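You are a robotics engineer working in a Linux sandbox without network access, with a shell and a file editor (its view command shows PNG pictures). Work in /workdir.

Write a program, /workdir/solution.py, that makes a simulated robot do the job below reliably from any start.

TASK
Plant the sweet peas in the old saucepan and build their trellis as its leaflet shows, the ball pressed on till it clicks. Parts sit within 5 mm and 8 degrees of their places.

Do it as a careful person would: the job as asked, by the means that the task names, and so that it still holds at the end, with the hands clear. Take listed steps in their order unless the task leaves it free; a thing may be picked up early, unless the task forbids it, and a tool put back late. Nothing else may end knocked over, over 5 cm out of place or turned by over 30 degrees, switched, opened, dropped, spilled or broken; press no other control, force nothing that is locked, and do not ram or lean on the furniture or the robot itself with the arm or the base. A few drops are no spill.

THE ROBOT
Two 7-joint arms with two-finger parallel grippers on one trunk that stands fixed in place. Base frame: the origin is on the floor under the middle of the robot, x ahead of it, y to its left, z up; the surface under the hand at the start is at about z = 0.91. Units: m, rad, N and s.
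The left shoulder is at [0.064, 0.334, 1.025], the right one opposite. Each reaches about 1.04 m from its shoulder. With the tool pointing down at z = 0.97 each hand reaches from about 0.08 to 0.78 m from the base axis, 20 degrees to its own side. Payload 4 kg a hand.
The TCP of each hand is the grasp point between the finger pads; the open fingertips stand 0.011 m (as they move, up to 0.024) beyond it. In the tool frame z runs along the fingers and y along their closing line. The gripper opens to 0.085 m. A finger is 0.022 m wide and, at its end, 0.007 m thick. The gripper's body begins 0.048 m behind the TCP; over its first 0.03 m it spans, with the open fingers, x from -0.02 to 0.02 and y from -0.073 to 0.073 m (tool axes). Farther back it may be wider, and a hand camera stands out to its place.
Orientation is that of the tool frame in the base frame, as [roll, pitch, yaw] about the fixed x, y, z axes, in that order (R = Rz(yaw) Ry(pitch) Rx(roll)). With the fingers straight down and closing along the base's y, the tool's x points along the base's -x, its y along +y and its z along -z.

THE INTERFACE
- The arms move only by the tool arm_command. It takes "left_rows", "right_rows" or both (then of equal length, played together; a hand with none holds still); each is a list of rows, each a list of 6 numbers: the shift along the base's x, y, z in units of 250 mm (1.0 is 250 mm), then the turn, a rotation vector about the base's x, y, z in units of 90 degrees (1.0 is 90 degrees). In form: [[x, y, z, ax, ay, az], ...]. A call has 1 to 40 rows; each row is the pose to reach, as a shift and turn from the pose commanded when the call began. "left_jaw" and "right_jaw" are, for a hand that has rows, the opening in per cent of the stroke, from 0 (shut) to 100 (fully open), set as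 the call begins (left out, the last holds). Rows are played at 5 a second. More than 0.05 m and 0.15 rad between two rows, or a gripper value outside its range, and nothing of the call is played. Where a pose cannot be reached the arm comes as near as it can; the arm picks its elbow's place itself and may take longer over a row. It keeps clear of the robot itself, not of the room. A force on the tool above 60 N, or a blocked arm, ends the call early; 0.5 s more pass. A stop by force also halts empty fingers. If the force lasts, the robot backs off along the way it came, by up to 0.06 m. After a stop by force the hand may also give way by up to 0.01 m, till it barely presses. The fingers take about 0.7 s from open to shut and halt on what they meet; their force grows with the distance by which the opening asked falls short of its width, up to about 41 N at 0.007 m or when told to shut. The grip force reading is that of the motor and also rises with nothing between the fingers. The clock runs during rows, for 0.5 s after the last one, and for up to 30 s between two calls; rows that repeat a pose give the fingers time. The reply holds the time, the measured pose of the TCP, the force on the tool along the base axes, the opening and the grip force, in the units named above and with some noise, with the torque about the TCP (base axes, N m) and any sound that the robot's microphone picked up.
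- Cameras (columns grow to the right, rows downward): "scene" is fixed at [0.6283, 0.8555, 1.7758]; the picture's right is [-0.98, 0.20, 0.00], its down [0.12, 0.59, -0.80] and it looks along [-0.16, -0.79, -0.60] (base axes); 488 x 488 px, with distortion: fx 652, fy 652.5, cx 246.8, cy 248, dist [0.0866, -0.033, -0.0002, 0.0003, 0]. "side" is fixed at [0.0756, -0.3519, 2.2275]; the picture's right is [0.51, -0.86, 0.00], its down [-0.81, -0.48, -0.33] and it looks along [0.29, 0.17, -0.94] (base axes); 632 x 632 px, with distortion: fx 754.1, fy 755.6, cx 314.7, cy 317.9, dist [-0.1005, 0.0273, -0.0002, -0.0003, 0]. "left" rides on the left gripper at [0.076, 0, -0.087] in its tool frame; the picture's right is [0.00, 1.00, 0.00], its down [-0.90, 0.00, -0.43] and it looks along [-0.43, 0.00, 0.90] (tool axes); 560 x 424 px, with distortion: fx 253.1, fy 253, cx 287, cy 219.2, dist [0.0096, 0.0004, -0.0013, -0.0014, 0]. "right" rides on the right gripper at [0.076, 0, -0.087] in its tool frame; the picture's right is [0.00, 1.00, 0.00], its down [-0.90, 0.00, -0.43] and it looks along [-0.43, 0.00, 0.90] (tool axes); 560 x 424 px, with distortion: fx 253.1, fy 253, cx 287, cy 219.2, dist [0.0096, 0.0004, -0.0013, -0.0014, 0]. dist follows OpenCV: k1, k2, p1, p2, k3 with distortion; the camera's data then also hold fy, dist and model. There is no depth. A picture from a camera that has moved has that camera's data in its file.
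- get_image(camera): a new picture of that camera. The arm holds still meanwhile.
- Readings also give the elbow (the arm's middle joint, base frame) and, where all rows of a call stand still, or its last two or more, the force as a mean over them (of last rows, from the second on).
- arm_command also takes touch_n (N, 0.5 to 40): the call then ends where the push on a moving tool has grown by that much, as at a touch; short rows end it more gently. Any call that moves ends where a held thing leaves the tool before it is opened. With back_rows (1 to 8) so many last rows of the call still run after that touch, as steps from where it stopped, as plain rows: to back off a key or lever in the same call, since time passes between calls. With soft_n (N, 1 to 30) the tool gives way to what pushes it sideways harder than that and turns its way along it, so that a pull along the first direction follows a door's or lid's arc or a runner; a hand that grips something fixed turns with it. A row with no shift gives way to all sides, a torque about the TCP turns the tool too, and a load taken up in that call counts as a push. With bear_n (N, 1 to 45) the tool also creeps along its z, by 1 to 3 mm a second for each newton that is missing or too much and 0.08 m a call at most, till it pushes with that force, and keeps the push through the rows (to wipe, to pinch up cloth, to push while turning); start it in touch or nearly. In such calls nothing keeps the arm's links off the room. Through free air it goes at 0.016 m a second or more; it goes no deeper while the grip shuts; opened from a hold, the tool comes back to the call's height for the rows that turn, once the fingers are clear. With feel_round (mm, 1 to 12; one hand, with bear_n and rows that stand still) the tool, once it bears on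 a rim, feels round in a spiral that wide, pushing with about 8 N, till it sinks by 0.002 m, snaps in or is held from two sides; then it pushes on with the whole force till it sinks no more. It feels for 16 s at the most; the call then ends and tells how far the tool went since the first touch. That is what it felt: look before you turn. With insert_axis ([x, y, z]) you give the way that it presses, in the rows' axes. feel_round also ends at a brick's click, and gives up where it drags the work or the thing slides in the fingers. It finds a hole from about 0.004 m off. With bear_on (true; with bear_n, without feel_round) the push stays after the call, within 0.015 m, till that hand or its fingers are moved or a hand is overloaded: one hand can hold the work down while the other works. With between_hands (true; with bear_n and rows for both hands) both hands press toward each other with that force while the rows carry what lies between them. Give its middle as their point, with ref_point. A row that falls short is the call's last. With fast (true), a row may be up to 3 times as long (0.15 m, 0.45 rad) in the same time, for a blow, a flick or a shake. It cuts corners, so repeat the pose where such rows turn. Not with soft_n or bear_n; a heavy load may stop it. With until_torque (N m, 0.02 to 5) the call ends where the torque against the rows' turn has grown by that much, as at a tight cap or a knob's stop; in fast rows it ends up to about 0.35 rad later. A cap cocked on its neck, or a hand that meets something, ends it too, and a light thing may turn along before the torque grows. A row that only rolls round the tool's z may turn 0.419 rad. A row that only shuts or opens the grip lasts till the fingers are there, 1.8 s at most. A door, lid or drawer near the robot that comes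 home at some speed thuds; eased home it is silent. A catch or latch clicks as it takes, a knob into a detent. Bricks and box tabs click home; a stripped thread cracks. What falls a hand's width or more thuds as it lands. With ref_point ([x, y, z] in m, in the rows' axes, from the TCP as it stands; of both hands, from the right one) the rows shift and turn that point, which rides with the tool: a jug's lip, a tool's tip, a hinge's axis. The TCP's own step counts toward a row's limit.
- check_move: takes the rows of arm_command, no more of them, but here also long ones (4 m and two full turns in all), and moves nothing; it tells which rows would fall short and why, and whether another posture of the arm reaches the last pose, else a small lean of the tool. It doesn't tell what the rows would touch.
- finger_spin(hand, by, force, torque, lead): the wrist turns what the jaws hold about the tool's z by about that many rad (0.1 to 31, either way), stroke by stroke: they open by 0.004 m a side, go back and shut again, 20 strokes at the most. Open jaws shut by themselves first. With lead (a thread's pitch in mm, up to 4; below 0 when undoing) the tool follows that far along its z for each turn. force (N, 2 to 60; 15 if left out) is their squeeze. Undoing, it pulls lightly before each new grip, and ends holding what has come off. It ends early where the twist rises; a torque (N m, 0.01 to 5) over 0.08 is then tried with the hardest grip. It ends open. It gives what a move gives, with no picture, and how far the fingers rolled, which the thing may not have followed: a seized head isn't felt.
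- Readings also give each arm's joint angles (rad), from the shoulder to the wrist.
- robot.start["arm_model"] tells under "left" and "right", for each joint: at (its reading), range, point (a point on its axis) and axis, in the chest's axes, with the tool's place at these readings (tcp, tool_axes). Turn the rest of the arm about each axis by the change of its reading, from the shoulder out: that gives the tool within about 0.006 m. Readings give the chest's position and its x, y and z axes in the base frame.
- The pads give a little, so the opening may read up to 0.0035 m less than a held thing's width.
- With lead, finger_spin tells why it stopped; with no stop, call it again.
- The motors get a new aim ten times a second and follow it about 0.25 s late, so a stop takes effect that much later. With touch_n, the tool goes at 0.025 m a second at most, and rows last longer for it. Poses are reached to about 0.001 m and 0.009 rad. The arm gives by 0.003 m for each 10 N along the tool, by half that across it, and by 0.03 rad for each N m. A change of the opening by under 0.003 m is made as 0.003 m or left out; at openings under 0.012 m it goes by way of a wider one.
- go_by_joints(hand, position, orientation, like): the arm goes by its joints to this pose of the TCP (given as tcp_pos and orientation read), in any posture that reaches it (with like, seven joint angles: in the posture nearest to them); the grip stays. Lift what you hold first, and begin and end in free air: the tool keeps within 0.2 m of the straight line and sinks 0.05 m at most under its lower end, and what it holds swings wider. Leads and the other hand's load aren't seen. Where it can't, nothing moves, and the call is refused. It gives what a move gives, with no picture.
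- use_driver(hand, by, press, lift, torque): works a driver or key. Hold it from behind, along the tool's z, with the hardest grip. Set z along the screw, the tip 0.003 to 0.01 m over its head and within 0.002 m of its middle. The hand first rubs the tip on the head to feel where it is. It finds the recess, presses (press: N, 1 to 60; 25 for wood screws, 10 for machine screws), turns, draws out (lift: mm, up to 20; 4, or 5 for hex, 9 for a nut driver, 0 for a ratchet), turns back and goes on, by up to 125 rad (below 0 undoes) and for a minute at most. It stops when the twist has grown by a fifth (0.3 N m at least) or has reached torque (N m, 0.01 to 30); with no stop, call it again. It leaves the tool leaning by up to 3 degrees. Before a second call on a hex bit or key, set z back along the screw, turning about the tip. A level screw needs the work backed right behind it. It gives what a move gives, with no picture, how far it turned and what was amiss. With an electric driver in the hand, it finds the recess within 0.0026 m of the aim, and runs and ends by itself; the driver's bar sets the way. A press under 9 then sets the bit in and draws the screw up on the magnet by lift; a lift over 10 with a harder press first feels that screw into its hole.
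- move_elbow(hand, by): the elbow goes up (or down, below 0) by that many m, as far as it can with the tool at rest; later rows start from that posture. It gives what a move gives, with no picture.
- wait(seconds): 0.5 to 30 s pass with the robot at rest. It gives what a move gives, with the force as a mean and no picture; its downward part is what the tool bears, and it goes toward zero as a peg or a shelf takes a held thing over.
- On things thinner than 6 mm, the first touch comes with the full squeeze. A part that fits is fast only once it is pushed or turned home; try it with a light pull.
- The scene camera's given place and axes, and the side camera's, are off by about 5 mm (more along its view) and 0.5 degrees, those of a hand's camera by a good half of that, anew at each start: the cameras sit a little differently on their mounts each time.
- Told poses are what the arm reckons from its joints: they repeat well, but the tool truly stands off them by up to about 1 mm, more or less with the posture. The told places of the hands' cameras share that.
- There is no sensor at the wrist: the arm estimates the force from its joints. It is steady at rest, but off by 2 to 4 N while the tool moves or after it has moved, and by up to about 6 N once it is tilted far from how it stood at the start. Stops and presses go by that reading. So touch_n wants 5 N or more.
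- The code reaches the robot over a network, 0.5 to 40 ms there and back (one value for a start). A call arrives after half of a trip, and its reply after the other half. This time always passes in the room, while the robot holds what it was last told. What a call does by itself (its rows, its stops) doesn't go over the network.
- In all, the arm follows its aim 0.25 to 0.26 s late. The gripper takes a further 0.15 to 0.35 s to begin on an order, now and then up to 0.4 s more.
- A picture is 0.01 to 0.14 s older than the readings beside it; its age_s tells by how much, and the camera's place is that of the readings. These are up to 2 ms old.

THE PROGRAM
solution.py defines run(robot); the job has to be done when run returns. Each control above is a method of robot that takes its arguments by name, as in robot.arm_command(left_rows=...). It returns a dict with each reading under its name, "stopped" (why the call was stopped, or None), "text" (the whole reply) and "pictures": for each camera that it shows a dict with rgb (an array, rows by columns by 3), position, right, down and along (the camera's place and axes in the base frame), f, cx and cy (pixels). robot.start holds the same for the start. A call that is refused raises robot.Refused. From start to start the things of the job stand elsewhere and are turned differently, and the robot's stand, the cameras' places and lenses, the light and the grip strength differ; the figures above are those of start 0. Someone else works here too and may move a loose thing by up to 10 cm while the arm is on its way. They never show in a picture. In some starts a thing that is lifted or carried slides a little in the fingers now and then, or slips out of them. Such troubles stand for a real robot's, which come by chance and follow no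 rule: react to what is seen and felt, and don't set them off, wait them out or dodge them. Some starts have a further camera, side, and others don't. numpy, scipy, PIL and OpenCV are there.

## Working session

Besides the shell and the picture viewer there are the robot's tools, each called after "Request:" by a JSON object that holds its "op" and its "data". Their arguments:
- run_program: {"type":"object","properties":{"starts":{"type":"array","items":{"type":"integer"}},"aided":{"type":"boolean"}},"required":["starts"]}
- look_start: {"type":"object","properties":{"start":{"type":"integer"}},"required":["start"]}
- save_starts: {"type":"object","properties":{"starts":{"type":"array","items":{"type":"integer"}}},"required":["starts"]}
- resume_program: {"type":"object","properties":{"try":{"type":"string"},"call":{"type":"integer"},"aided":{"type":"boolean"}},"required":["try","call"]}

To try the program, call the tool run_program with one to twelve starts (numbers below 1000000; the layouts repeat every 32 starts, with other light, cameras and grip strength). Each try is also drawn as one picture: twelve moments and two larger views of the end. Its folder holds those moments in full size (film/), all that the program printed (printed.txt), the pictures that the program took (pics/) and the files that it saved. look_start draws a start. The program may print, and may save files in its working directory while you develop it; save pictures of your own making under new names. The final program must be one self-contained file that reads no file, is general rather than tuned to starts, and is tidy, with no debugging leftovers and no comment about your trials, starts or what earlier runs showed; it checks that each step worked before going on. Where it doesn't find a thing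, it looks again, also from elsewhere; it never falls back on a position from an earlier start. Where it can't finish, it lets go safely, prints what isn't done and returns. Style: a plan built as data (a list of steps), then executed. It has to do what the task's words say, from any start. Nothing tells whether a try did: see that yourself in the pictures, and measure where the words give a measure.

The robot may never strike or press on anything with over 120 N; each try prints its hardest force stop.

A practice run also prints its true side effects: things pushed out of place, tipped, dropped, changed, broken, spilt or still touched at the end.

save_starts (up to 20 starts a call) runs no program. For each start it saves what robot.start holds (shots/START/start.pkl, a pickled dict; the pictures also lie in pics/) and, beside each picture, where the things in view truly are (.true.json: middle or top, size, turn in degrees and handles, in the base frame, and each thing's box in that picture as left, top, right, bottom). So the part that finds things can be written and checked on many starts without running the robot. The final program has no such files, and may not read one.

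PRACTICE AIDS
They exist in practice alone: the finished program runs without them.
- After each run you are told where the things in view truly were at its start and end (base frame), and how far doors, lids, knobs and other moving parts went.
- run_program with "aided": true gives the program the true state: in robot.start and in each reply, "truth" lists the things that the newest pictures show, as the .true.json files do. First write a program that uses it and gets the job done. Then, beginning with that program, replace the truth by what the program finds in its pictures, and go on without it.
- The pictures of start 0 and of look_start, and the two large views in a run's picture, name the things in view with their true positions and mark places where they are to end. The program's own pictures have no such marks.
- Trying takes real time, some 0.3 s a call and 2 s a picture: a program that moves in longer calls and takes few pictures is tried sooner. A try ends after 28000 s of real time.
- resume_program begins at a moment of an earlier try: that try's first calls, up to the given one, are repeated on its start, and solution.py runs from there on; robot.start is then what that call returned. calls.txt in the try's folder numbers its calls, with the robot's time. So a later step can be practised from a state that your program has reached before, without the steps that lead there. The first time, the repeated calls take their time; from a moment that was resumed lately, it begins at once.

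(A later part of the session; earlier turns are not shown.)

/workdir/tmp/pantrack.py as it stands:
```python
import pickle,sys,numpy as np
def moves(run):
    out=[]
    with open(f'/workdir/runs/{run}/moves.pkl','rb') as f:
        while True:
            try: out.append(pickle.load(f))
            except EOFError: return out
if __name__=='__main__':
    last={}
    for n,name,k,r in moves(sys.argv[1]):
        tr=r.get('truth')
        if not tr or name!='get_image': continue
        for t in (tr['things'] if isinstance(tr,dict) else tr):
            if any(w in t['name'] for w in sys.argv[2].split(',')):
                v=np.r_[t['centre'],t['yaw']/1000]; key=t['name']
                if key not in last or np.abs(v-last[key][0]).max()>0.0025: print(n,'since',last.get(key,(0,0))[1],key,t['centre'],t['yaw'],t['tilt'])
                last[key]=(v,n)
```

View /workdir/runs/058_start28/film.png

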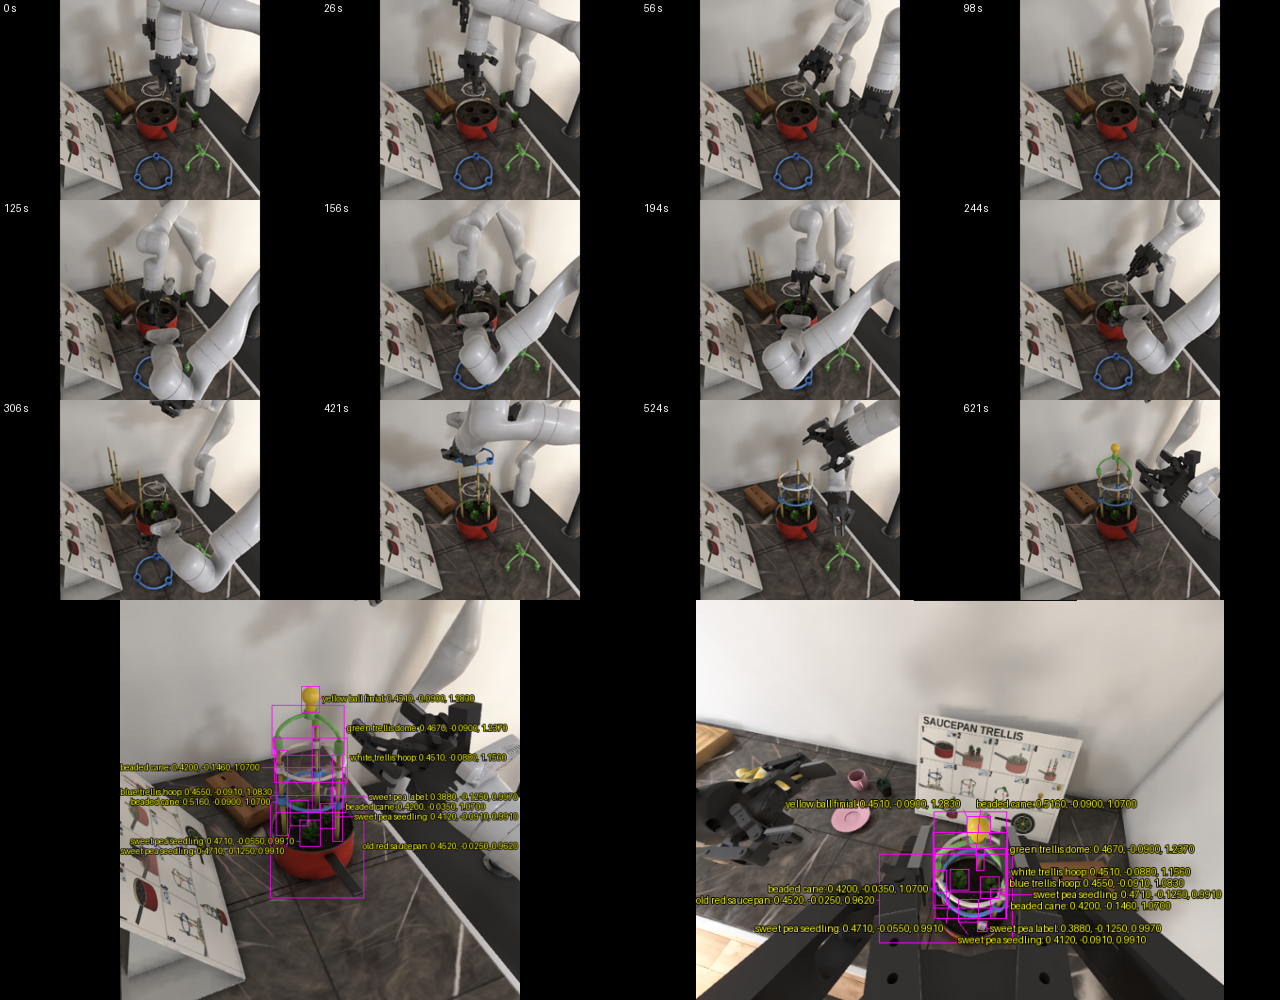

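```bash
cd /workdir && cat src/d_arm.py
```

```text
# ---------------------------------------------------------------- the robot's body

def fingertip(width):
    """How far the fingertips stand beyond the TCP at this opening."""
    return np.sqrt(0.0571 ** 2 - (width / 2 - 0.0049) ** 2) - 0.0325


def hand_spheres(width):
    """The gripper as spheres in the tool frame: x, y, z, radius, and the room that each should keep."""
    tip, half = fingertip(width), width / 2
    knuckle = (0.057 + 0.005 * min(width / 0.03, 1), -0.062 - 0.3 * width)
    bars = [((0, 0, -0.137), (0, 0, -0.26), 0.041), ((0, 0, -0.103), (0, 0, -0.117), 0.024),
            ((0, -0.024, -0.084), (0, 0.024, -0.084), 0.021), ((0, -0.008, -0.066), (0, 0.008, -0.066), 0.02),
            ((0.04, 0, -0.12), (0.081, 0, -0.099), 0.008)]
    bars += [(polar(0.026, a, -0.112), polar(0.026, a + 45, -0.112), 0.014) for a in range(0, 360, 45)]
    for side in (-1, 1):
        bars += [((x, side * (half + 0.0035), tip - 0.0035), (x, side * (half + 0.0035), tip - 0.034), 0.0036)
                 for x in (-0.0075, 0, 0.0075)]
        for x in (-0.006, 0.006):
            elbow = (x, side * (half + 0.024), tip - 0.051)
            bars += [((x, side * (half + 0.008), tip - 0.012), (x, side * (half + 0.008), tip - 0.045), 0.0062),
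                     ((x, side * (half + 0.012), tip - 0.048), elbow, 0.008),
                     (elbow, (x, side * knuckle[0], knuckle[1]), 0.0085),
                     ((2.1 * x, side * (half + 0.008), tip - 0.046), (2.1 * x, side * 0.013, -0.075), 0.007)]
        bars += [((0.081, side * 0.006, -0.099), (0.081, side * 0.006, -0.099), 0.018),
                 ((-0.045, side * 0.007, -0.094), (-0.045, side * 0.007, -0.11), 0.015),
                 ((0.064, side * 0.032, -0.154), (0.064, 0, -0.154), 0.019)]
    spheres = []
    for a, b, radius in bars:
        count = 1 + int(np.ceil(np.linalg.norm(np.subtract(a, b)) / (1.2 * radius)))
        spheres += [(*p, radius, 0.4 * radius - 0.0014 if radius < 0.015 else 0.005)
                    for p in np.linspace(a, b, count)]
    return np.array(spheres)


class Arm:
    """Kinematics of one arm, for many postures at a time."""
    # spheres between two joints: the joints, the share of the way, the radius and the room to keep
    LINKS = [(1, 3, k / 8, 0.056, 0.003 * k) for k in range(2, 8)] + [(3, 5, 0, 0.072, 0.025)] \
        + [(3, 5, k / 7, 0.052, 0.025 - 0.0025 * k) for k in range(1, 7)] + [(3, 5, 1, 0.062, 0.007)]

    def __init__(self, start, hand):
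        model = start["arm_model"][hand]
        chest = pose(start["chest position"], np.array(start["chest axes"]).T)
        self.zero = np.array(model["at"])
        self.low, self.high = np.array(model["range"]).T
        self.points = place(chest, model["point"])
        self.axes = unit(np.array(model["axis"]) @ chest[:3, :3].T)
        self.tool = chest @ pose(model["tcp"], Rotation.from_matrix(np.array(model["tool_axes"]).T).as_matrix())
        (tool,), (joints,), (axes,) = self.forward(np.zeros((1, 7)))
        self.signs = np.sign(axes.sum(1))
        self.upright = tool[:3, :3]
        self.shoulder = np.r_[joints[0, :2], joints[1, 2]]
        self.column = np.array([(*self.shoulder + z * Z, 0.06, 0.04) for z in np.arange(-0.2, 0.35, 0.1)])
        self.lengths = np.diff([joints[1, 2], joints[3, 2], joints[5, 2], tool[2, 3]])

    def forward(self, q):
        """Tool poses, joint places and joint axes."""
        frames = np.tile(np.eye(4), (len(q), 1, 1))
        joints, axes = np.empty((len(q), 7, 3)), np.empty((len(q), 7, 3))
        for i in range(7):
            rotation = frames[:, :3, :3]
            joints[:, i] = rotation @ self.points[i] + frames[:, :3, 3]
            axes[:, i] = rotation @ self.axes[i]
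            frames[:, :3, :3] = rotation @ turns(self.axes[i], q[:, i] - self.zero[i])
            frames[:, :3, 3] = joints[:, i] - frames[:, :3, :3] @ self.points[i]
        return frames @ self.tool, joints, axes

    @staticmethod
    def jacobian(tools, joints, axes):
        return np.concatenate([np.cross(axes, tools[:, None, :3, 3] - joints), axes], 2)

    def steadiness(self, q):
        """How far the postures are from singular ones, in which the arm jerks; it counts like a room to spare."""
        jacobian = self.jacobian(*self.forward(q)) / np.repeat([0.3, 1], 3)
        return (np.linalg.svd(jacobian, compute_uv=False)[:, -1] - 0.06) / 4

    def follow(self, q, goal, rounds=3):
        """The nearest postures that put the tool at a pose close by, and which of them get there."""
        for k in range(rounds + 1):
            tools, joints, axes = self.forward(q)
            d = goal[:3, :3] @ tools[:, :3, :3].transpose(0, 2, 1)
            miss = np.c_[goal[:3, 3] - tools[:, :3, 3], (d - d.transpose(0, 2, 1))[:, [2, 0, 1], [1, 2, 0]] / 2]
            if k == rounds:
                return q, np.abs(miss).max(1) < 0.002
            jacobian = self.jacobian(tools, joints, axes)
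            square = jacobian.transpose(0, 2, 1) @ jacobian + 1e-5 * np.eye(6)
            q = q + (jacobian @ np.linalg.solve(square, miss[..., None]))[..., 0]

    def postures(self, goal):
        """Postures with the elbow up that reach a pose."""
        upper, fore, hand = self.lengths
        reach = goal[:3, 3] - hand * goal[:3, 2] - self.shoulder
        distance = np.linalg.norm(reach)
        if not 0.24 < distance < upper + fore - 0.004:
            return np.zeros((0, 7))
        along = reach / distance
        up = unit(Z - along * along[2])
        part = (distance ** 2 + upper ** 2 - fore ** 2) / (2 * distance)
        swivel = turns(along, np.radians(np.arange(-72, 73, 9))) @ up
        elbow = part * along + np.sqrt(upper ** 2 - part ** 2) * swivel
        found = []
        for s2, s6 in product((1, -1), repeat=2):
            q1, q2 = np.arctan2(s2 * elbow[:, 1], s2 * elbow[:, 0]), s2 * np.arccos(elbow[:, 2] / upper)
            frames = turns(Z, q1) @ turns(Y, q2)
            forearm = np.einsum("nji,nj->ni", frames, unit(reach - elbow))
            q3, q4 = np.arctan2(forearm[:, 1], forearm[:, 0]), np.arccos(forearm[:, 2])
            m = (frames @ turns(Z, q3) @ turns(Y, q4)).transpose(0, 2, 1) @ goal[:3, :3] @ self.upright.T
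            found.append(np.c_[q1, q2, q3, q4, np.arctan2(s6 * m[:, 1, 2], s6 * m[:, 0, 2]),
                               s6 * np.arccos(np.clip(m[:, 2, 2], -1, 1)),
                               np.arctan2(s6 * m[:, 2, 1], -s6 * m[:, 2, 0])] * self.signs)
        q, reached = self.follow(np.vstack(found), goal, 4)
        return q[reached & (self.slack(q) > 0.05)]

    def slack(self, q):
        """How far (rad) the postures are from a joint's end, or from a stretched elbow."""
        return np.minimum(np.minimum(q - self.low, self.high - q).min(-1), q[..., 3] - 0.3)

    def link_spheres(self, joints):
        """Upper arm and forearm as spheres, like hand_spheres but in the base frame."""
        a, b, share, radius, room = (np.array(column) for column in zip(*self.LINKS))
        centres = joints[:, a] + share[:, None] * (joints[:, b] - joints[:, a])
        return np.dstack([centres, np.broadcast_to(np.c_[radius, room], (len(joints), len(a), 2))])

    def spheres(self, q, at_tool):
        tools, joints, _ = self.forward(q)
        return np.concatenate([self.link_spheres(joints), carry(tools, at_tool)], 1)


def carry(tools, spheres):
    """Spheres of the tool frame at each of these tool poses."""
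    result = np.tile(spheres, (len(tools), 1, 1))
    result[..., :3] = spheres[:, :3] @ tools[:, :3, :3].transpose(0, 2, 1) + tools[:, None, :3, 3]
    return result
```

```bash
cd /workdir && cat src/e_room.py src/f_mover.py
```

```text
# ---------------------------------------------------------------- the room

FAR = 0.04                 # gaps wider than this count as this
TABLE_DEPTH = 0.415        # from the table's front edge to the leaflet
LEEWAYS = (0.0, 0.002, 0.004)
REAR = -0.35               # with an elbow farther back, the robot does not keep to the posture asked for
# the robot's mast, and a second one behind it so that no arm goes round its back
MAST = [(x, 0, z, 0.05, 0.02) for x, step in ((0, 0.06), (-0.16, 0.1)) for z in np.arange(0.8, 2.15, step)]


class Room:
    """What the arms have to keep off: the table, the wall, the leaflet's stand and the things."""

    def __init__(self):
        self.things = []
        self.floor = TABLE + CANE_LENGTH + 0.02      # cautious bounds, till the cameras have seen the table
        self.wall, self.back = -0.5, 0.62
        self.leeway = 0.0          # how much of the room to keep is given up where a part stands in a tight spot

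    def measure(self, views):
        """Find where the dark table ends at the wall on the right and at the leaflet ahead."""
        def border(points):
            bright = seen = 0
            for view in views:
                uv = view.project(points)[0]
                free = sample(view.free, uv)
                bright, seen = bright + free * sample(view.colour("white"), uv), seen + free
            profile = np.array([np.median(b[s > 0.5] / s[s > 0.5]) if s.max() > 0.5 else np.nan
                                for b, s in zip(bright, seen)])
            windows = np.lib.stride_tricks.sliding_window_view(profile, 32)
            rise = np.nan_to_num(np.median(windows[:, 16:], 1) - windows[:, :16].mean(1))
            if rise.max() < 0.3:
                raise Trouble("the table's edges are not in sight")
            first = np.argmax(rise > 0.9 * rise.max())
            window = np.nan_to_num(profile[first:first + 32], nan=np.nanmax(profile))
            steps = [window[k:k + 3].mean() - window[k - 3:k].mean() for k in range(12, 26)]
            return points[first + 11 + np.argmax(steps):, 0][:2].mean(0)

        ys, xs = np.meshgrid(np.arange(-0.35, -0.8, -0.002), np.arange(0.32, 0.6, 0.01), indexing="ij")
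        self.wall = border(np.dstack([xs, ys, np.full(xs.shape, TABLE)]))[1]
        xs, ys = np.meshgrid(np.arange(0.5, 0.85, 0.002), np.arange(-0.25, 0.03, 0.01), indexing="ij")
        self.back = border(np.dstack([xs, ys, np.full(xs.shape, TABLE)]))[0] - 0.004

    def gaps(self, spheres, ignore=()):
        """The room to spare for each sphere of each set."""
        centres, need = spheres[..., :3], spheres[..., 3] + spheres[..., 4] - self.leeway
        x, y, z = np.moveaxis(centres, -1, 0)
        leaflet = np.maximum((self.back + 0.55 * (z - TABLE) - x) * 0.87, self.wall + 0.22 - y)
        table = np.maximum(z - self.floor, 0.19 - x)
        bounds = np.minimum.reduce([table, leaflet, y - self.wall, self.back + 0.2 - x, x - REAR])
        gaps = np.minimum(bounds - need, FAR)
        low, high = (centres - need[..., None]).min((0, 1)), (centres + need[..., None]).max((0, 1))
        for thing in self.things:
            if thing in ignore or thing.frame is None:
                continue
            corners = place(thing.frame, block(thing.shape.low, thing.shape.high))
            first, last = corners.min(0) - FAR, corners.max(0) + FAR
            if (first < high).all() and (last > low).all():
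                near = (z < last[2] + need) & (y > first[1] - need) & (y < last[1] + need) \
                    & (x > first[0] - need) & (x < last[0] + need)
                if near.any():
                    distance = thing.shape.tree.query(place(inverse(thing.frame), centres[near]),
                                                      distance_upper_bound=FAR + need[near].max())[0]
                    gaps[near] = np.minimum(gaps[near], distance - need[near])
        return gaps

    def gap(self, spheres, ignore=()):
        return self.gaps(spheres, ignore).min(-1)

    def in_sight(self, eye, points, spheres, ignore=()):
        """Which points nothing hides from an eye: neither a thing nor these spheres."""
        length = np.linalg.norm(eye - points, axis=1)
        along = np.minimum(np.arange(0.016, 0.3, 0.005), length[:, None])
        rays = points[:, None] + along[..., None] * unit(eye - points)[:, None]
        clear = self.gap(np.dstack([rays, np.full((*along.shape, 2), (0.003, 0))]), ignore) > 0
        offsets = spheres[:, :3] - points[:, None]
        nearest = np.clip(np.einsum("nmk,nk->nm", offsets, unit(eye - points)), 0, length[:, None])
        passing = np.linalg.norm(offsets - nearest[..., None] * unit(eye - points)[:, None], axis=2)
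        return clear & (passing > spheres[:, 3] + 0.002).all(1)


def apart(spheres, others):
    """The least room to spare between each set of spheres and some other spheres."""
    others = np.asarray(others)
    distance = cdist(spheres[..., :3].reshape(-1, 3), others[:, :3]) - others[:, 3] - others[:, 4]
    return (distance.min(1).reshape(spheres.shape[:-1]) - spheres[..., 3] - spheres[..., 4]).min(-1)


# ---------------------------------------------------------------- moving

STROKE = 0.085
CAMERA = np.array([0.076, 0, -0.087])
LEVERS = np.array([0.7, 0.8, 0.55, 0.6, 0.3, 0.33, 0.12])    # how far each joint swings the hand, per rad
MARGIN = 0.01                                                # kept to spare on free paths
HAND_BULK = np.array([(0, 0, z, 0.046, 0.008) for z in (-0.12, -0.17, -0.22, -0.27)]
                     + [(0, y, z, r, 0.008) for z, r in ((-0.065, 0.04), (-0.012, 0.034)) for y in (-0.036, 0.036)]
                     + [(0.072, 0, -0.1, 0.034, 0.008), (0.055, 0, -0.155, 0.052, 0.008)])
NO_LOAD = np.zeros((0, 5))


def other(hand):
    return HANDS[hand == "left"]


def travel(a, b):
    return np.linalg.norm((a - b) * (LEVERS + 0.2), axis=-1)


def load_spheres(shape, in_tool):
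    points = place(in_tool, shape.sparse)
    return np.c_[points, np.full((len(points), 2), (0.004, 0.006))]


def along(tools, spacing):
    """Tool poses on the straight ways between these, no farther apart than the spacing."""
    result = [tools[0]]
    for a, b in zip(tools, tools[1:]):
        count = int(np.linalg.norm(difference(a, b) * (1, 1, 1, 0.2, 0.2, 0.2)) / spacing) + 1
        result += [between(a, b, (k + 1) / count) for k in range(count)]
    return np.array(result)


class Pathfinder:
    """Grows two trees of free ways in joint space till they meet, then straightens the path."""

    def __init__(self, arm, allowed, random):
        self.arm, self.allowed, self.random = arm, allowed, random

    @staticmethod
    def steps(a, b):
        return np.linspace(a, b, int(np.abs(b - a) @ LEVERS / 0.025) + 2)[1:]

    def free(self, a, b):
        postures = self.steps(a, b)
        return all(self.allowed(postures[k::4]).all() for k in (1, 3, 0, 2) if k < len(postures))

    def extend(self, tree, aim, branch=None):
        """Grow a branch (the nearest, if none is given) toward an aim; returns it, or None if it is stuck."""
        branch = branch or tree[travel(np.array([b[-1] for b in tree]), aim).argmin()]
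        postures = self.steps(branch[-1], aim)
        for first in range(0, len(postures), 6):
            good = self.allowed(postures[first:first + 6])
            if not good.all():
                postures = postures[:int(0.75 * (first + good.argmin()))]
                break
        if len(postures):
            tree.append(branch + [postures[-1]])
            return tree[-1]
        return None

    def sprout(self, end):
        """A tree that begins with the straight ways out of a tight spot."""
        tree, tool = [[end]], self.arm.forward(end[None])[0][0]
        for way in (Z, -tool[:3, 2], Z - tool[:3, 2], Z - X, Z + Y - X):
            branch = [end]
            for distance in (0.03, 0.07, 0.12, 0.18, 0.25):
                (aim,), (reached,) = self.arm.follow(branch[-1][None], shifted(tool, distance * unit(way)))
                branch = reached and self.arm.slack(aim) > 0.04 and self.extend(tree, aim, branch)
                if not branch or (branch[-1] != aim).any():
                    break
        return tree

    def between(self, start, goal):
        if self.free(start, goal):
            return [start, goal]
        trees = [self.sprout(start), self.sprout(goal)]
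        for attempt in range(500):
            tree, facing = trees[attempt % 2], trees[1 - attempt % 2]
            near = tree[self.random.integers(len(tree))][-1]
            near = near + self.random.random() ** 2 * (facing[0][0] - near)
            aim = near + self.random.normal(0, self.random.uniform(0.05, 0.3 + attempt / 500), 7) * (1 - LEVERS / 2)
            branch = self.extend(tree, np.clip(aim, self.arm.low + 0.06, self.arm.high - 0.06))
            answer = branch and self.extend(facing, branch[-1])
            if answer and (answer[-1] == branch[-1]).all():
                path = branch + answer[-2::-1]
                return self.straighten(path[::-1] if attempt % 2 else path)
        return None

    def straighten(self, path):
        for _ in range(3):
            short = [0]
            while short[-1] < len(path) - 1:
                short.append(next(k for k in range(len(path) - 1, short[-1], -1)
                                  if k == short[-1] + 1 or self.free(path[short[-1]], path[k])))
            path = [path[k] for k in short]
            for k in range(1, len(path) - 1):
                legs = travel(np.array(path[k - 1:k + 1]), np.array(path[k:k + 2]))
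                straight = path[k - 1] + legs[0] / legs.sum() * (path[k + 1] - path[k - 1])
                for share in [0.5, 0.25] + [0.7 * joint for joint in np.eye(7)]:
                    nearer = path[k] + share * (straight - path[k])
                    worthwhile = travel(nearer, path[k]) > 0.04
                    if worthwhile and self.free(path[k - 1], nearer) and self.free(nearer, path[k + 1]):
                        path[k] = nearer
        return path


class Mover:
    """The robot's readings, cameras and moves."""

    def __init__(self, robot, room):
        self.robot, self.room, self.readings = robot, room, robot.start
        self.arms = {hand: Arm(robot.start, hand) for hand in HANDS}
        self.mounts = {hand: np.eye(4) for hand in HANDS}
        self.loads = {hand: NO_LOAD for hand in HANDS}
        self.least_widths = {hand: 0.0 for hand in HANDS}
        self.snapped = False
        self.random = np.random.default_rng(0)

    def tool(self, hand):
        rotation = Rotation.from_euler("xyz", self.readings[hand + "_orientation"]).as_matrix()
        return pose(self.readings[hand + "_tcp_pos"], rotation)

    def posture(self, hand):
        return np.array(self.readings[hand + "_joint angles"])

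    def width(self, hand):
        return float(np.clip(self.readings[hand + "_width"], 0, STROKE))

    def body(self, hand):
        return self.arms[hand].spheres(self.posture(hand)[None], hand_spheres(self.width(hand)))[0]

    def bulk(self, hand, postures=None):
        """The arm as a few large spheres, now or in each of these postures."""
        postures = self.posture(hand)[None] if postures is None else postures
        return self.arms[hand].spheres(postures, np.vstack([HAND_BULK, self.loads[hand][::6] + (0, 0, 0, 0.01, 0)]))

    def view(self, hand):
        picture = self.robot.get_image(camera=hand)["pictures"][hand]
        return View(picture, hand, self.mounts[hand], np.vstack([self.body(h) for h in HANDS]))

    def take_load(self, hand, spheres):
        self.loads[hand] = spheres
        self.least_widths[hand] = max(self.width(hand) - 0.006, self.width(hand) / 3) if len(spheres) else 0.0

    def call(self, control, **arguments):
        """Use a control of the robot; returns why it was stopped, if it was."""
        try:
            self.readings = getattr(self.robot, control)(**arguments)
        except self.robot.Refused as refusal:
            raise NoRoom(f"the robot refused a move: {refusal}") from refusal
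        self.snapped |= bool(re.search("heard:.*(snap|click)", self.readings["text"]))
        for hand in HANDS:
            if len(self.loads[hand]) and ("left the tool" in (self.readings["stopped"] or "")
                                          or self.width(hand) < self.least_widths[hand]):
                self.take_load(hand, NO_LOAD)
                raise Slipped(f"the part slipped out of the {hand} hand")
        return self.readings["stopped"]

    def jaw(self, hand, width):
        opening = float(np.clip(100 * width / STROKE, 0, 100))
        return self.call("arm_command", **{hand + "_rows": [[0.0] * 6], hand + "_jaw": opening})

    def line(self, hand, goal, speed=0.1, **options):
        """Move straight; returns why the move was stopped, if it was."""
        step = difference(self.tool(hand), goal)
        count = int(min(max(np.linalg.norm(step[:3]) / (0.2 * speed), np.linalg.norm(step[3:]) / 0.1), 39)) + 1
        rows = np.outer(np.arange(1, count + 1) / count, step / np.repeat([0.25, np.pi / 2], 3))
        return self.call("arm_command", **{hand + "_rows": rows.tolist()}, **options)

    def feel(self, hand, goal, speed, force=6):
        """Go to a pose unless something bears against it, through a passing rub; returns the way that is left."""
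        left = np.inf
        for _ in range(6):
            touched = self.line(hand, goal, speed, touch_n=force)
            left, before = np.linalg.norm(difference(self.tool(hand), goal)[:3]), left
            if not touched:
                return 0.0
            if left < 0.002 or left > before - 0.001:
                break
        return left

    def rise(self, hand, height):
        """Go straight up toward a height, as far as the arm and the room allow."""
        arm, start, posture = self.arms[hand], self.tool(hand), self.posture(hand)[None]
        at_tool = np.vstack([hand_spheres(self.width(hand)), self.loads[hand]])
        others, goal = np.vstack([self.bulk(other(hand))[0], MAST]), start

        def spare(q):
            return np.r_[self.room.gap(arm.spheres(q, at_tool)), apart(self.bulk(hand, q), others), arm.steadiness(q)]

        least = np.minimum(spare(posture), 0) - 0.002
        while goal[2, 3] < height:
            posture, (reached,) = arm.follow(posture, shifted(goal, 0.01 * Z))
            if not reached or arm.slack(posture) < 0.03 or (spare(posture) < least).any():
                break
            goal = shifted(goal, 0.01 * Z)
        if goal is not start:
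            self.line(hand, goal)

    def routes(self, hand, tools, margin=0.0):
        """Arm postures along straight moves through these tool poses: (postures, room to spare)."""
        arm = self.arms[hand]
        tools = along(tools, 0.04)
        route = arm.postures(tools[0])[:, None]
        if apart(carry(tools, HAND_BULK), arm.column[:4]).min() < margin:
            route = route[:0]
        for tool in tools[1:]:
            if len(route):
                q, reached = arm.follow(route[:, -1], tool)
                route = np.concatenate([route, q[:, None]], 1)[reached & (arm.slack(q) > 0.05)]
        if not len(route):
            return route, np.zeros(0)
        links = arm.link_spheres(arm.forward(route.reshape(-1, 7))[1])
        fixed = np.vstack([MAST, self.arms[other(hand)].column])
        spare = np.minimum(self.room.gap(links), apart(links, fixed)).reshape(route.shape[:2]).min(1)
        ease = np.minimum(0.15 * arm.slack(route), 0.1 * np.abs(route[..., 5])).min(1)    # a straight wrist is unsteady
        return route[spare > margin], np.minimum(spare, ease)[spare > margin]

    def path(self, hand, goal):
        """Postures from here to a goal, with free and straight ways between them in joint space."""
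        arm, load = self.arms[hand], self.loads[hand]
        at_tool = np.vstack([hand_spheres(self.width(hand)), load])
        others = np.vstack([self.bulk(other(hand))[0], MAST])

        def spare(postures):
            """Room to the things and the robot; the hand stays off the table, and a load low over it."""
            spheres, bulk = arm.spheres(postures, at_tool), self.bulk(hand, postures)
            robot = np.minimum(apart(bulk, others), apart(bulk[:, len(arm.LINKS):], arm.column[:4]))
            lowest = (spheres[..., 2] - spheres[..., 3])[:, len(arm.LINKS):].min(1)
            x, _, z = spheres[:, -len(load):, :3].mean(1).T
            return np.c_[self.room.gap(spheres), robot, arm.steadiness(postures) + unsteady, lowest - TABLE - 0.07,
                         np.minimum(x - front, TABLE + 0.52 - z) if len(load) else np.ones(len(x))]

        def allowed(postures):
            """Near an end that is itself tight, less room is asked for."""
            gained = widening * np.abs(postures[:, None] - ends) @ LEVERS
            return (spare(postures) > np.minimum((at_ends + gained[..., None]).min(1), MARGIN)).all(1)

        ends = np.array([self.posture(hand), goal])
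        for widening, inset, unsteady in ((0.06, 0.06, 0), (0.06, 0.06, 1), (0.02, 0.02, 1), (0.008, -0.06, 1)):
            front = self.room.back - TABLE_DEPTH + inset
            at_ends = spare(ends) - (0.002, 0.002, 0.002, 0.01, 0.02)
            path = Pathfinder(arm, allowed, self.random).between(*ends)
            if path:
                return path
        return None

    def swing(self, hand, start, goal):
        """Go by the joints, in nearly straight pieces: round a long bend the robot would choose a way of its own."""
        postures, largest = np.linspace(start, goal, 5), np.abs(goal - start).max()
        if largest < 0.003:
            return
        tools = self.arms[hand].forward(postures)[0]
        straight = carry(between(tools[0], tools[-1], 0.5)[None], HAND_BULK)
        bend = np.linalg.norm(carry(tools[2:3], HAND_BULK) - straight, axis=2).max()
        if bend < 0.008 + max(self.room.gap(self.bulk(hand, postures)).min(), 0) / 2 and largest < 0.8:
            with warnings.catch_warnings():
                warnings.filterwarnings("ignore", "Gimbal lock")
                orientation = Rotation.from_matrix(tools[-1, :3, :3]).as_euler("xyz").tolist()
            try:
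                stopped = self.call("go_by_joints", hand=hand, position=tools[-1, :3, 3].tolist(),
                                    orientation=orientation, like=goal.tolist())
            except NoRoom:
                stopped = largest < 0.15 and self.line(hand, tools[-1])
            if stopped:
                raise Trouble(f"the {hand} arm was {stopped}")
            if largest < 0.15 or np.abs(difference(self.tool(hand), tools[-1])).max() < 0.03:
                return
        halts = start + np.outer((0.5, 0.4, 0.6, 0.3, 0.7), goal - start)
        halt = halts[np.minimum(self.arms[hand].steadiness(halts), MARGIN).argmax()]
        self.swing(hand, start, halt)
        self.swing(hand, halt, goal)

    def go(self, hand, route, may_ask=True, lookout=lambda: None):
        """Go to the first posture of a route, with a lookout before each leg; the other arm makes way for all of it."""
        sweep = np.vstack(self.bulk(hand, route))
        if apart(self.bulk(other(hand)), sweep) < MARGIN and may_ask:
            self.make_way(other(hand), sweep)
        path = self.path(hand, route[0])
        if path is None and may_ask:
            self.make_way(other(hand), np.vstack(self.bulk(hand, np.linspace(self.posture(hand), route[0], 6))))
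            path = self.path(hand, route[0])
        if path is None:
            raise NoRoom(f"no free way for the {hand} arm")
        for start, goal in zip(path, path[1:]):
            lookout()
            self.swing(hand, start, goal)

    def take_up(self, hand, options, sweep=NO_LOAD, may_ask=False):
        """Go to one of these (cost, tool pose), the cheapest with the way there counted in."""
        at_tool = np.vstack([hand_spheres(self.width(hand)), self.loads[hand]])
        others = np.vstack([MAST, sweep] + ([] if may_ask else [self.bulk(other(hand))[0]]))
        found, count = [], 0
        for cost, tool in options:
            if apart(carry(tool[None], HAND_BULK), others) > MARGIN \
                    and self.room.gap(carry(tool[None], at_tool)) > 1.5 * MARGIN:
                routes, spare = self.routes(hand, [tool], MARGIN)
                if len(routes):
                    clear = np.minimum(apart(self.bulk(hand, routes[:, 0]), others),
                                       self.arms[hand].steadiness(routes[:, 0]) + MARGIN / 2)
                    costs = cost + travel(routes[:, 0], self.posture(hand)) - 20 * np.minimum(spare, clear)
                    if clear.max() > 1.5 * MARGIN:
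                        best = np.where(clear > 1.5 * MARGIN, costs, np.inf).argmin()
                        found.append((costs[best], routes[best]))
                        count += 1
            if count == 40:
                break
        for _, route in sorted(found, key=lambda option: option[0])[:3]:
            try:
                return self.go(hand, route, may_ask)
            except NoRoom:
                continue
        raise NoRoom(f"no free place for the {hand} hand")

    def make_way(self, hand, sweep):
        side, here = SIDES[hand], self.tool(hand)
        tools = [shifted(pointing(azimuth, tilt, above), (x, side * y, z)) for x, y, z, azimuth, tilt, above
                 in product((0.24, 0.33), (0.2, 0.3, 0.4), np.arange(1.12, 1.7, 0.12), (-40, 0, 40), (15, 60), (0, 1))]
        tools += [shifted(here, (-x, side * y, z)) for x, y, z in product((0, 0.06, 0.12), repeat=3)]
        options = [(np.linalg.norm(difference(here, tool) * (2, 2, 2, 0.5, 0.5, 0.5)), tool) for tool in tools]
        options.sort(key=lambda option: option[0])
        try:
            self.take_up(hand, options, sweep + (0, 0, 0, 0.03, 0))
        except NoRoom:
            self.take_up(hand, options, sweep)

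    def rise_clear(self, hand):
        """Lift a hand above all that may stand on the table, with a free choice of the arm's posture."""
        tool = self.tool(hand)
        rises = [(x, SIDES[hand] * y, max(self.room.floor + 0.05 - tool[2, 3], 0))
                 for x, y in product((0, -0.03, 0.03), repeat=2)]
        self.take_up(hand, [(20 * np.hypot(*rise[:2]), shifted(tool @ turn(Y, -tilt), rise))
                            for rise, tilt in product(rises, (20, 35))], may_ask=True)

    def park(self, hand):
        """Take a hand well clear of everything."""
        things = [np.c_[place(t.frame, t.shape.sparse[::10]), np.full((len(t.shape.sparse[::10]), 2), (0.05, 0))]
                  for t in self.room.things if t.frame is not None]
        if things and apart(self.bulk(hand), np.vstack(things)) < 0:
            self.make_way(hand, np.vstack(things))

    def watch(self, hand, points, distance, dislike, ignore=()):
        """A list with a view of these points, by the other hand if this one is full; empty if it can't get there."""
        hand = other(hand) if len(self.loads[hand]) else hand
        try:
            self.aim_camera(hand, points, distance, dislike, ignore=ignore, may_ask=not len(self.loads[other(hand)]))
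        except Slipped:
            raise
        except Trouble as trouble:
            print(f"One look is left out: {trouble}.")
            return []
        return [self.view(hand)]

    def aim_camera(self, hand, points, distance, dislike, sweep=NO_LOAD, ignore=(), may_ask=False):
        """Turn a camera on these points from a direction that is little disliked and that nothing blocks."""
        points = np.reshape(points, (-1, 3))
        middle = (points.min(0) + points.max(0)) / 2
        blocking = self.bulk(other(hand))[0, :0 if may_ask else None] if sweep is NO_LOAD else self.body(other(hand))
        here = self.tool(hand)
        options = []
        for azimuth, elevation, farther in product(range(0, 360, 15), range(-5, 71, 15), (1, 1.3, 1.7)):
            toward = polar(np.cos(np.radians(elevation)), azimuth, np.sin(np.radians(elevation)))
            eye = middle + farther * distance * toward
            if np.linalg.norm(eye - self.arms[hand].shoulder) > 0.9 or dislike(azimuth, elevation) > 10:
                continue
            hidden = 1 - self.room.in_sight(eye, points, np.vstack([blocking, MAST]), ignore).mean()
            for roll in range(0, 360, 90):
                tool = pointing(azimuth + 180, 90 - elevation, False) @ turn(Z, roll) @ turn(Y, 10)
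                tool = shifted(tool, eye - place(tool, CAMERA))
                cost = dislike(azimuth, elevation) + 8 * hidden + 3 * (farther - 1)
                options.append((cost + 0.3 * np.linalg.norm(difference(here, tool)[3:]), tool))
        self.take_up(hand, sorted(options, key=lambda option: option[0]), sweep, may_ask)
```

```bash
cd /workdir && cp solution.py tmp/final_058.py && cat src/z_dev.py; cat tmp/build.sh; cat tmp/qe.py; awk '$2>270 && $2<345' runs/058_start28/calls.txt | tr '\n' ';' | cut -c1-3000
```

```text
def angle(a, b):
    return np.degrees(np.arccos(np.clip(unit(a) @ unit(b), -1, 1)))


# ================================================================ DEV ONLY
import pickle, base64, traceback, time
np.set_printoptions(precision=4, suppress=True, linewidth=170)
DEV = {"n": 0, "truth": {}, "G": None, "k": 0}
RESUME = None
_print = print
def print(*a, **k):
    with open("log.txt", "a") as f: _print(*a, **k, file=f)
    if not str(a[0]).startswith((" ", "==", "choose", "wall", "depth", "check", "CRASH")): _print(*a, **k)
def mm(v): return "[" + " ".join(f"{1000*a:.1f}" for a in v[:3]) + ("|" + " ".join(f"{np.degrees(a):.1f}" for a in v[3:]) if len(v) > 3 else "") + "]"
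class Spy:
    def __init__(s, r): s.r = r; s.start = r.start; s.Refused = r.Refused; s.last = r.start
    def __getattr__(s, name):
        def f(**k):
            cpu = time.process_time() - DEV.get("cpu", 0); q0 = DEV["G"].mover.posture(k.get("hand", "left")) if DEV["G"] else 0
            try: out = getattr(s.r, name)(**k)
            except s.r.Refused as e:
                print("  REFUSED", DEV["n"], name, e, {a: np.round(b, 3).tolist() for a, b in k.items() if a in ("position", "orientation", "like")}, DEV["G"].mover.posture(k.get("hand", "left"))); raise
            DEV["n"] += 1; DEV["cpu"] = time.process_time() if "t" in out else DEV.get("cpu", 0); took = out.get("t", DEV.get("t", 0)) - DEV.get("t", 0) - cpu; DEV["t"] = out.get("t", DEV.get("t", 0))
            with open("moves.pkl", "ab") as fh: pickle.dump((DEV["n"], name, k, {a: b for a, b in out.items() if a not in ("pictures", "text", "arm_model")}), fh)
            if name == "get_image":
                if out.get("truth"):
                    tr = out["truth"]; DEV["truth"] = tr["things"] if isinstance(tr, dict) else tr
                return out
            h = k.get("hand") or ("left" if "left_rows" in k else "right")
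            extra = " ".join(f"{a.split('_')[-1 if a.endswith('jaw') else 0]}={b:.0f}" for a, b in k.items() if a.endswith("jaw") or a in ("touch_n", "bear_n", "feel_round", "soft_n"))
            note = ""
            if name == "go_by_joints":
                e = np.abs(np.array(out[h + "_joint angles"]) - k["like"]).max(); note = f"qerr {e:.2f}" if e > 0.2 else ""
                extra_t = took - 0.7 - 2.89 * np.abs(np.array(out[h + "_joint angles"]) - q0).max()
                if extra_t > 0.7: note += f" SLOW {extra_t:.1f} cpu {cpu:.1f}"
            low = out["text"].lower()
            snd = [l for l in out["text"].splitlines() if any(w in l.lower() for w in ("sound", "click", "thud", "felt", "heard"))]
            if extra or out["stopped"] or note or snd or np.abs(out[h + "_wrist_force"]).max() > 8:
                print(f"  #{DEV['n']} t{out['t']:.0f} {h[0]} {name[:3]} {extra} p{np.array(out[h+'_tcp_pos'])} F{np.round(out[h+'_wrist_force'],1)} w{out[h+'_width']:.4f} g{out[h+'_grip_force']:.0f}", (out["stopped"] or "").split(";")[0].replace("the force on the tool changed by as much as was asked", "TOUCH"), note, *snd)
            return out
        return f
def draw(view, items, sc=3):
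    im = (255 * (np.clip(view.image, 0, 255) / 255) ** 0.6).astype(np.uint8)[:, :, ::-1].copy(); im[view.free < 0.5] //= 2
    im = cv2.resize(im, None, fx=sc, fy=sc, interpolation=cv2.INTER_CUBIC); allp = []
    for shape, frame in items:
        pts, nr, col = outline(shape, frame, view, view.frame)
        if not len(pts): continue
        uv = view.project(place(frame, pts))[0]; f, c = edges(view, uv, nr, col, 2.5 * shape.rough // 0.5 * 0.5); allp.append(uv)
        for p, ff, cc in zip(uv, f, c):
            cv2.circle(im, tuple(np.round(((p + 0.5) * sc - 0.5) * 16).astype(int)), 10, (0, 255, 0) if cc > 0.5 and abs(ff) < 1.2 * shape.rough else (0, 0, 255), -1, cv2.LINE_AA, 4)
    if allp:
        a = np.vstack(allp); lo = np.maximum((a.min(0) - 30) * sc, 0).astype(int); hi = ((a.max(0) + 30) * sc).astype(int); im = im[lo[1]:hi[1], lo[0]:hi[0]]
    if view.frame[2, 1] > 0: im = cv2.rotate(im, cv2.ROTATE_180)
    return im
SHAPES = {k: v for k, v in list(globals().items()) if isinstance(v, Shape)}
def shape_name(s): return next((k for k, v in SHAPES.items() if v is s), "?")
_fit = fit
def fit(guesses, views, *a, **k):
    before = [(shape_name(g.shape), g.frame, g.doubt, g.pivot) for g in guesses]
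    out = _fit(guesses, views, *a, **k)
    who = traceback.extract_stack()[-2].name
    if who == "measure" and not a:
        if guesses: print("  mates", "; ".join(mm(difference(f, g.frame)) for (n, f, _, _), g in zip(before, guesses)))
        return out
    if (who == "find_at" or not who.startswith(("find", "take_best")) or (who == "find_turn" and 0)) and not (who == "confirm" and len(views) > 3):
        tag = f"{DEV['n']:03d}_{who}_{DEV['k']}"; DEV["k"] += 1
        if len(views) < 5: print(f"  fit {tag}:", "; ".join(f"{n} {mm(difference(f, g.frame))} " + ",".join(f"{m:.0f}/{c}" for m, c in zip(g.match, g.count)) for (n, f, _, _), g in zip(before, guesses)))
        pickle.dump({"before": before, "after": [g.frame for g in guesses], "views": [(v.number, v.hand, v.frame, np.packbits(v.free > 0.5)) for v in views],
                     "things": [(t.name, shape_name(t.shape), t.frame) for t in DEV["G"].room.things]}, open(f"fit_{tag}.pkl", "wb"))
    return out
_view = Mover.view
def view(s, hand):
    v = _view(s, hand); DEV["pic"] = DEV.get("pic", 0) + 1; v.number = DEV["pic"]; return v
Mover.view = view
KEY = {"saucepan": "saucepan", "rack": "rack", "cane": "beaded", "label": "label", "blue": "blue", "white": "white", "dome": "dome", "ball": "ball", "seedling": "seedling"}
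def versus(t):
    c = [x for x in DEV["truth"] if KEY[t.name.split()[0]] in x["name"]]
    if not c or t.frame is None: return f"{t.name}: -"
    pts = place(t.frame, t.shape.cloud); mid = (pts.min(0) + pts.max(0)) / 2
    x = min(c, key=lambda x: np.linalg.norm(np.array(x["centre"]) - mid))
    return f"{t.name}: err{mm(np.r_[mid[:2] - x['centre'][:2], pts[:, 2].min() - x['foot_top_z'][0]])} true z{x['foot_top_z']} tilt {x['tilt']} yaw {x['yaw']} (mine {heading(t.frame[:3, 0]) - 90:.1f})"
def state(G):
    return {"things": [(t.frame, t.placed, shape_name(t.looks)) for t in G.room.things], "slots": [next((k for k, x in enumerate(RACK_SLOTS) if x is t.slot), None) for t in G.room.things], "held": G.held and (G.room.things.index(G.held.part), G.held.hand, G.held.in_tool, G.held.width, next((k for k, x in enumerate(RACK_SLOTS) if x is G.held.slot), None)), "mounts": G.mover.mounts, "room": (G.room.floor, G.room.wall, G.room.back), "n": DEV["n"]}
def wrap(cls, name, after):
    old = getattr(cls, name)
    def new(s, *a, **k):
        out = old(s, *a, **k); after(s, a, out); return out
    setattr(cls, name, new)
def saved(G, label):
    pickle.dump(state(G), open(f"state_{DEV['n']}.pkl", "wb")); print(f"== {label} done at call {DEV['n']} t {G.mover.readings['t']:.0f} cpu {time.process_time():.0f}")
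def after_survey(s, a, out):
    print("wall", s.room.wall, "back", s.room.back, "mounts", {h: mm(difference(np.eye(4), m)) for h, m in s.mover.mounts.items()})
    if DEV["truth"]:
        for t in s.room.things: print("  ", versus(t))
    saved(DEV["G"], "survey")
wrap(Eyes, "survey", after_survey)
def after_choose(s, a, out):
    tz = out[3].tool[:3, :3]; print(f"choose {out[0].name} {out[2]} aside {out[1]} leeway {s.room.leeway} w {out[3].width} tilt {angle(tz[:, 2], -Z):.0f} az {heading(tz[:, 2]):.0f} above {int(tz[2, 0] > 0)} at {out[0].frame[:3, 3]}")
wrap(Gardener, "choose", after_choose)
def after_put(s, a, out):
    if DEV["truth"]: print("  ", out, versus(a[1]))
    saved(s, a[1].name)
def after_measure(s, a, out):
    h = s.held; t = Thing(h.part.name, h.part.shape, 0, [], frame=s.mover.tool(h.hand) @ out[0])
    if DEV["truth"]: print(f"  grip #{DEV['n']} moved {1000 * np.linalg.norm(place(out[0], t.shape.sparse) - place(h.in_tool, t.shape.sparse), axis=1).max():.1f} mytilt {angle(t.frame[:3, 2], Z):.0f}", versus(t))
wrap(Gardener, "measure", after_measure)
wrap(Gardener, "check", after_put)
def dump(tag):
    G = DEV["G"]; st = state(G); st["readings"] = {k: v for k, v in G.mover.readings.items() if k not in ("pictures", "truth")}
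    st["start"] = {k: v for k, v in G.mover.robot.start.items() if k not in ("pictures", "truth")}; st["loads"] = G.mover.loads; st["path"] = DEV.get("path"); st["leeway"] = G.room.leeway; st["extra"] = {k: v for k, v in vars(G).items() if isinstance(v, (float, np.ndarray))}
    pickle.dump(st, open(f"dump_{tag}.pkl", "wb"))
def after_path(s, a, out):
    DEV["path"] = a
    if out is None: print("  no path", a[0], DEV["n"]); dump(f"path{DEV['n']}")
wrap(Mover, "path", after_path)
_init = Gardener.__init__
def init(s, robot):
    _init(s, robot); DEV["G"] = s
    if RESUME:
        st = pickle.loads(base64.b64decode(RESUME)); DEV["n"] = st["n"]; s.mover.mounts = st["mounts"]; s.room.floor, s.room.wall, s.room.back = st["room"]
        for t, (f, p, l) in zip(s.room.things, st["things"]): t.frame, t.placed, t.looks = f, p, SHAPES[l]
        for t, k in zip(s.room.things, st["slots"]): t.slot = None if k is None else RACK_SLOTS[k]
        if st["held"]: s.held = Held(s.room.things[st["held"][0]], *st["held"][1:4], None if st["held"][4] is None else RACK_SLOTS[st["held"][4]], False); s.mover.take_load(s.held.hand, load_spheres(s.held.part.shape, s.held.in_tool))
        s.steps = s.steps[sum(t.placed for t in s.room.things):]; s.eyes.survey = lambda: None
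        if "left_tcp_pos" not in robot.start or "arm_model" not in robot.start: print("resume keys", list(robot.start))
Gardener.__init__ = init
_run = run
def run(robot):
    try: _run(Spy(robot))
    except Exception as e: print("CRASH", repr(e), [f"{f.name}:{f.lineno}" for f in traceback.extract_tb(e.__traceback__)]); dump("crash")
#!/bin/bash
# build.sh            -> tmp/sol.py only
# build.sh dev [state.pkl] -> solution.py with the dev logger ; build.sh final -> clean solution.py
cd /workdir; cat src/[a-y]_*.py > tmp/sol.py
if [ "$1" = dev ]; then cat tmp/sol.py src/z_dev.py > solution.py
  if [ -n "$2" ]; then echo "RESUME = '$(base64 -w0 $2)'" >> solution.py; fi
  if [ -f tmp/extra.py ]; then cat tmp/extra.py >> solution.py; fi
fi
if [ "$1" = final ]; then cp tmp/sol.py solution.py; fi
from replay import *
import glob,os,re
rows=[]
for run in sorted(glob.glob('/workdir/runs/05[57]_*')):
    if not os.path.exists(run+'/moves.pkl') or not os.path.exists(run+'/log.txt'): continue
    m=re.search(r'^wall (\S+)',open(run+'/log.txt').read(),re.M)
    if not m: continue
    wall=float(m[1])
    run=os.path.basename(run); no=int(run.split('start')[1])
    if no%32>15 and not os.path.exists(f'/workdir/shots/{no%32}'): no=0
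    try: st=cam.start(no%32)
    except Exception: st=cam.start(0)
    last=None
    for n,name,k,o in moves(run):
        if name=='go_by_joints' and last is not None:
            h=k['hand']; a=np.array(last[h+'_joint angles']); b=np.array(k['like']); e=np.array(o[h+'_joint angles'])
            rows.append((run,n,h,a,b,e,np.array(last[h+'_elbow']),np.array(o[h+'_elbow']),np.array(last[h+'_tcp_pos']),np.array(k['position']),wall,o['stopped']))
        if name!='get_image': last=o
pickle.dump(rows,open('qe.pkl','wb')); print(len(rows))
194 271.3 s go_by_joints;195 271.3 s get_image;196 272.4 s go_by_joints;197 273.1 s arm_command;198 275.6 s go_by_joints;199 275.7 s get_image;200 275.7 s get_image;201 277.7 s arm_command;202 277.7 s get_image;203 277.8 s get_image;204 279.0 s arm_command;205 279.0 s get_image;206 279.1 s get_image;207 280.4 s arm_command;208 282.9 s arm_command;209 286.3 s arm_command;210 286.3 s get_image;211 286.4 s get_image;212 287.2 s arm_command;213 289.1 s arm_command;214 291.5 s arm_command;215 291.5 s get_image;216 291.6 s get_image;217 293.2 s arm_command;218 295.3 s go_by_joints;219 296.8 s go_by_joints;220 298.3 s go_by_joints;221 302.0 s go_by_joints;222 303.4 s arm_command;223 305.8 s go_by_joints;224 307.9 s go_by_joints;225 309.2 s go_by_joints;226 310.5 s go_by_joints;227 310.6 s get_image;228 311.4 s arm_command;229 313.7 s arm_command;230 315.0 s arm_command;231 317.3 s arm_command;232 317.8 s get_image;233 319.3 s go_by_joints;234 320.8 s go_by_joints;235 320.8 s get_image;236 322.0 s go_by_joints;237 322.8 s arm_command;238 326.5 s go_by_joints;239 329.4 s go_by_joints;240 329.4 s get_image;241 329.5 s get_image;242 331.4 s arm_command;243 331.4 s get_image;244 331.5 s get_image;245 332.9 s arm_command;246 335.5 s arm_command;247 338.8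 s arm_command;248 338.8 s get_image;249 338.9 s get_image;250 339.7 s arm_command;251 340.9 s arm_command;252 343.2 s arm_command;253 343.2 s get_image;254 343.3 s get_image;
```

```bash
cd /workdir && ls tmp/extra.py 2>/dev/null; bash tmp/build.sh dev; tail -3 solution.py | cut -c1-200; cat tmp/qe2.py; cat tmp/replay.py
```

```text
def run(robot):
    try: _run(Spy(robot))
    except Exception as e: print("CRASH", repr(e), [f"{f.name}:{f.lineno}" for f in traceback.extract_tb(e.__traceback__)]); dump("crash")
from replay import *
np.set_printoptions(precision=2,suppress=True,linewidth=220)
R=pickle.load(open('/workdir/tmp/qe.pkl','rb'))
out=[]; arms={}
for r in R:
    run,n,h,a,b,e,el0,el1,p0,goal,wall,st=r
    no=int(run.split('start')[1])%32
    if (no,h) not in arms:
        try: s=cam.start(no)
        except Exception: s=cam.start(0)
        arms[no,h]=Arm(s,h)
    A=arms[no,h]; T,J,_=A.forward(np.array([a,b,e]))
    dev=np.linalg.norm(J[1,3]-J[2,3]); L=A.link_spheres(J[1:2])[0]
    dm=np.hypot(L[:,0],L[:,1]); k=dm.argmin()
    Q=np.linspace(a,b,7)
    out.append((dev,run,n,h,J[1,3],J[2,3],J[1,5],dm[k],L[k,2],A.steadiness(Q).min(),b,np.abs(b-a).max(),A.slack(b)))
pickle.dump(out,open('qe2.pkl','wb'))
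print(np.histogram([o[0] for o in out],[0,.01,.02,.03,.05,.08,.12,1])[0])
for o in sorted(out,key=lambda o:-o[0])[:45]: print('%.3f'%o[0],o[1],o[2],o[3][0],'elb',o[4],'->',o[5],'wrist',o[6],'mast %.3f z %.2f steady %.3f'%o[7:10],o[10],'%.2f sl %.2f'%o[11:])
"""rebuild a Gardener and views of a logged run"""
from show import *
from pantrack import moves
def gardener(run,state,start_no):
    F=NS(start=cam.start(start_no%32),Refused=Exception); G=Gardener(F); st=pickle.load(open(state,'rb')); G.mover.mounts=st['mounts']; G.room.floor,G.room.wall,G.room.back=st['room']
    for t,(f,p,l),k in zip(G.room.things,st['things'],st['slots']): t.frame,t.placed,t.looks,t.slot=f,p,getattr(sol,l),None if k is None else RACK_SLOTS[k]
    return G
def views_at(G,run,calls):
    out=[]; k=0
    for n,name,a,r in moves(run):
        if name!='get_image': G.mover.readings=r; continue
        k+=1
        if n in calls:
            h=a['camera']; v=View(cam.load(pic_file('/workdir/runs/'+run,k,h)[0]),h,G.mover.mounts[h],np.vstack([G.mover.body(x) for x in HANDS])); v.number=n; out.append(v)
    return out
```

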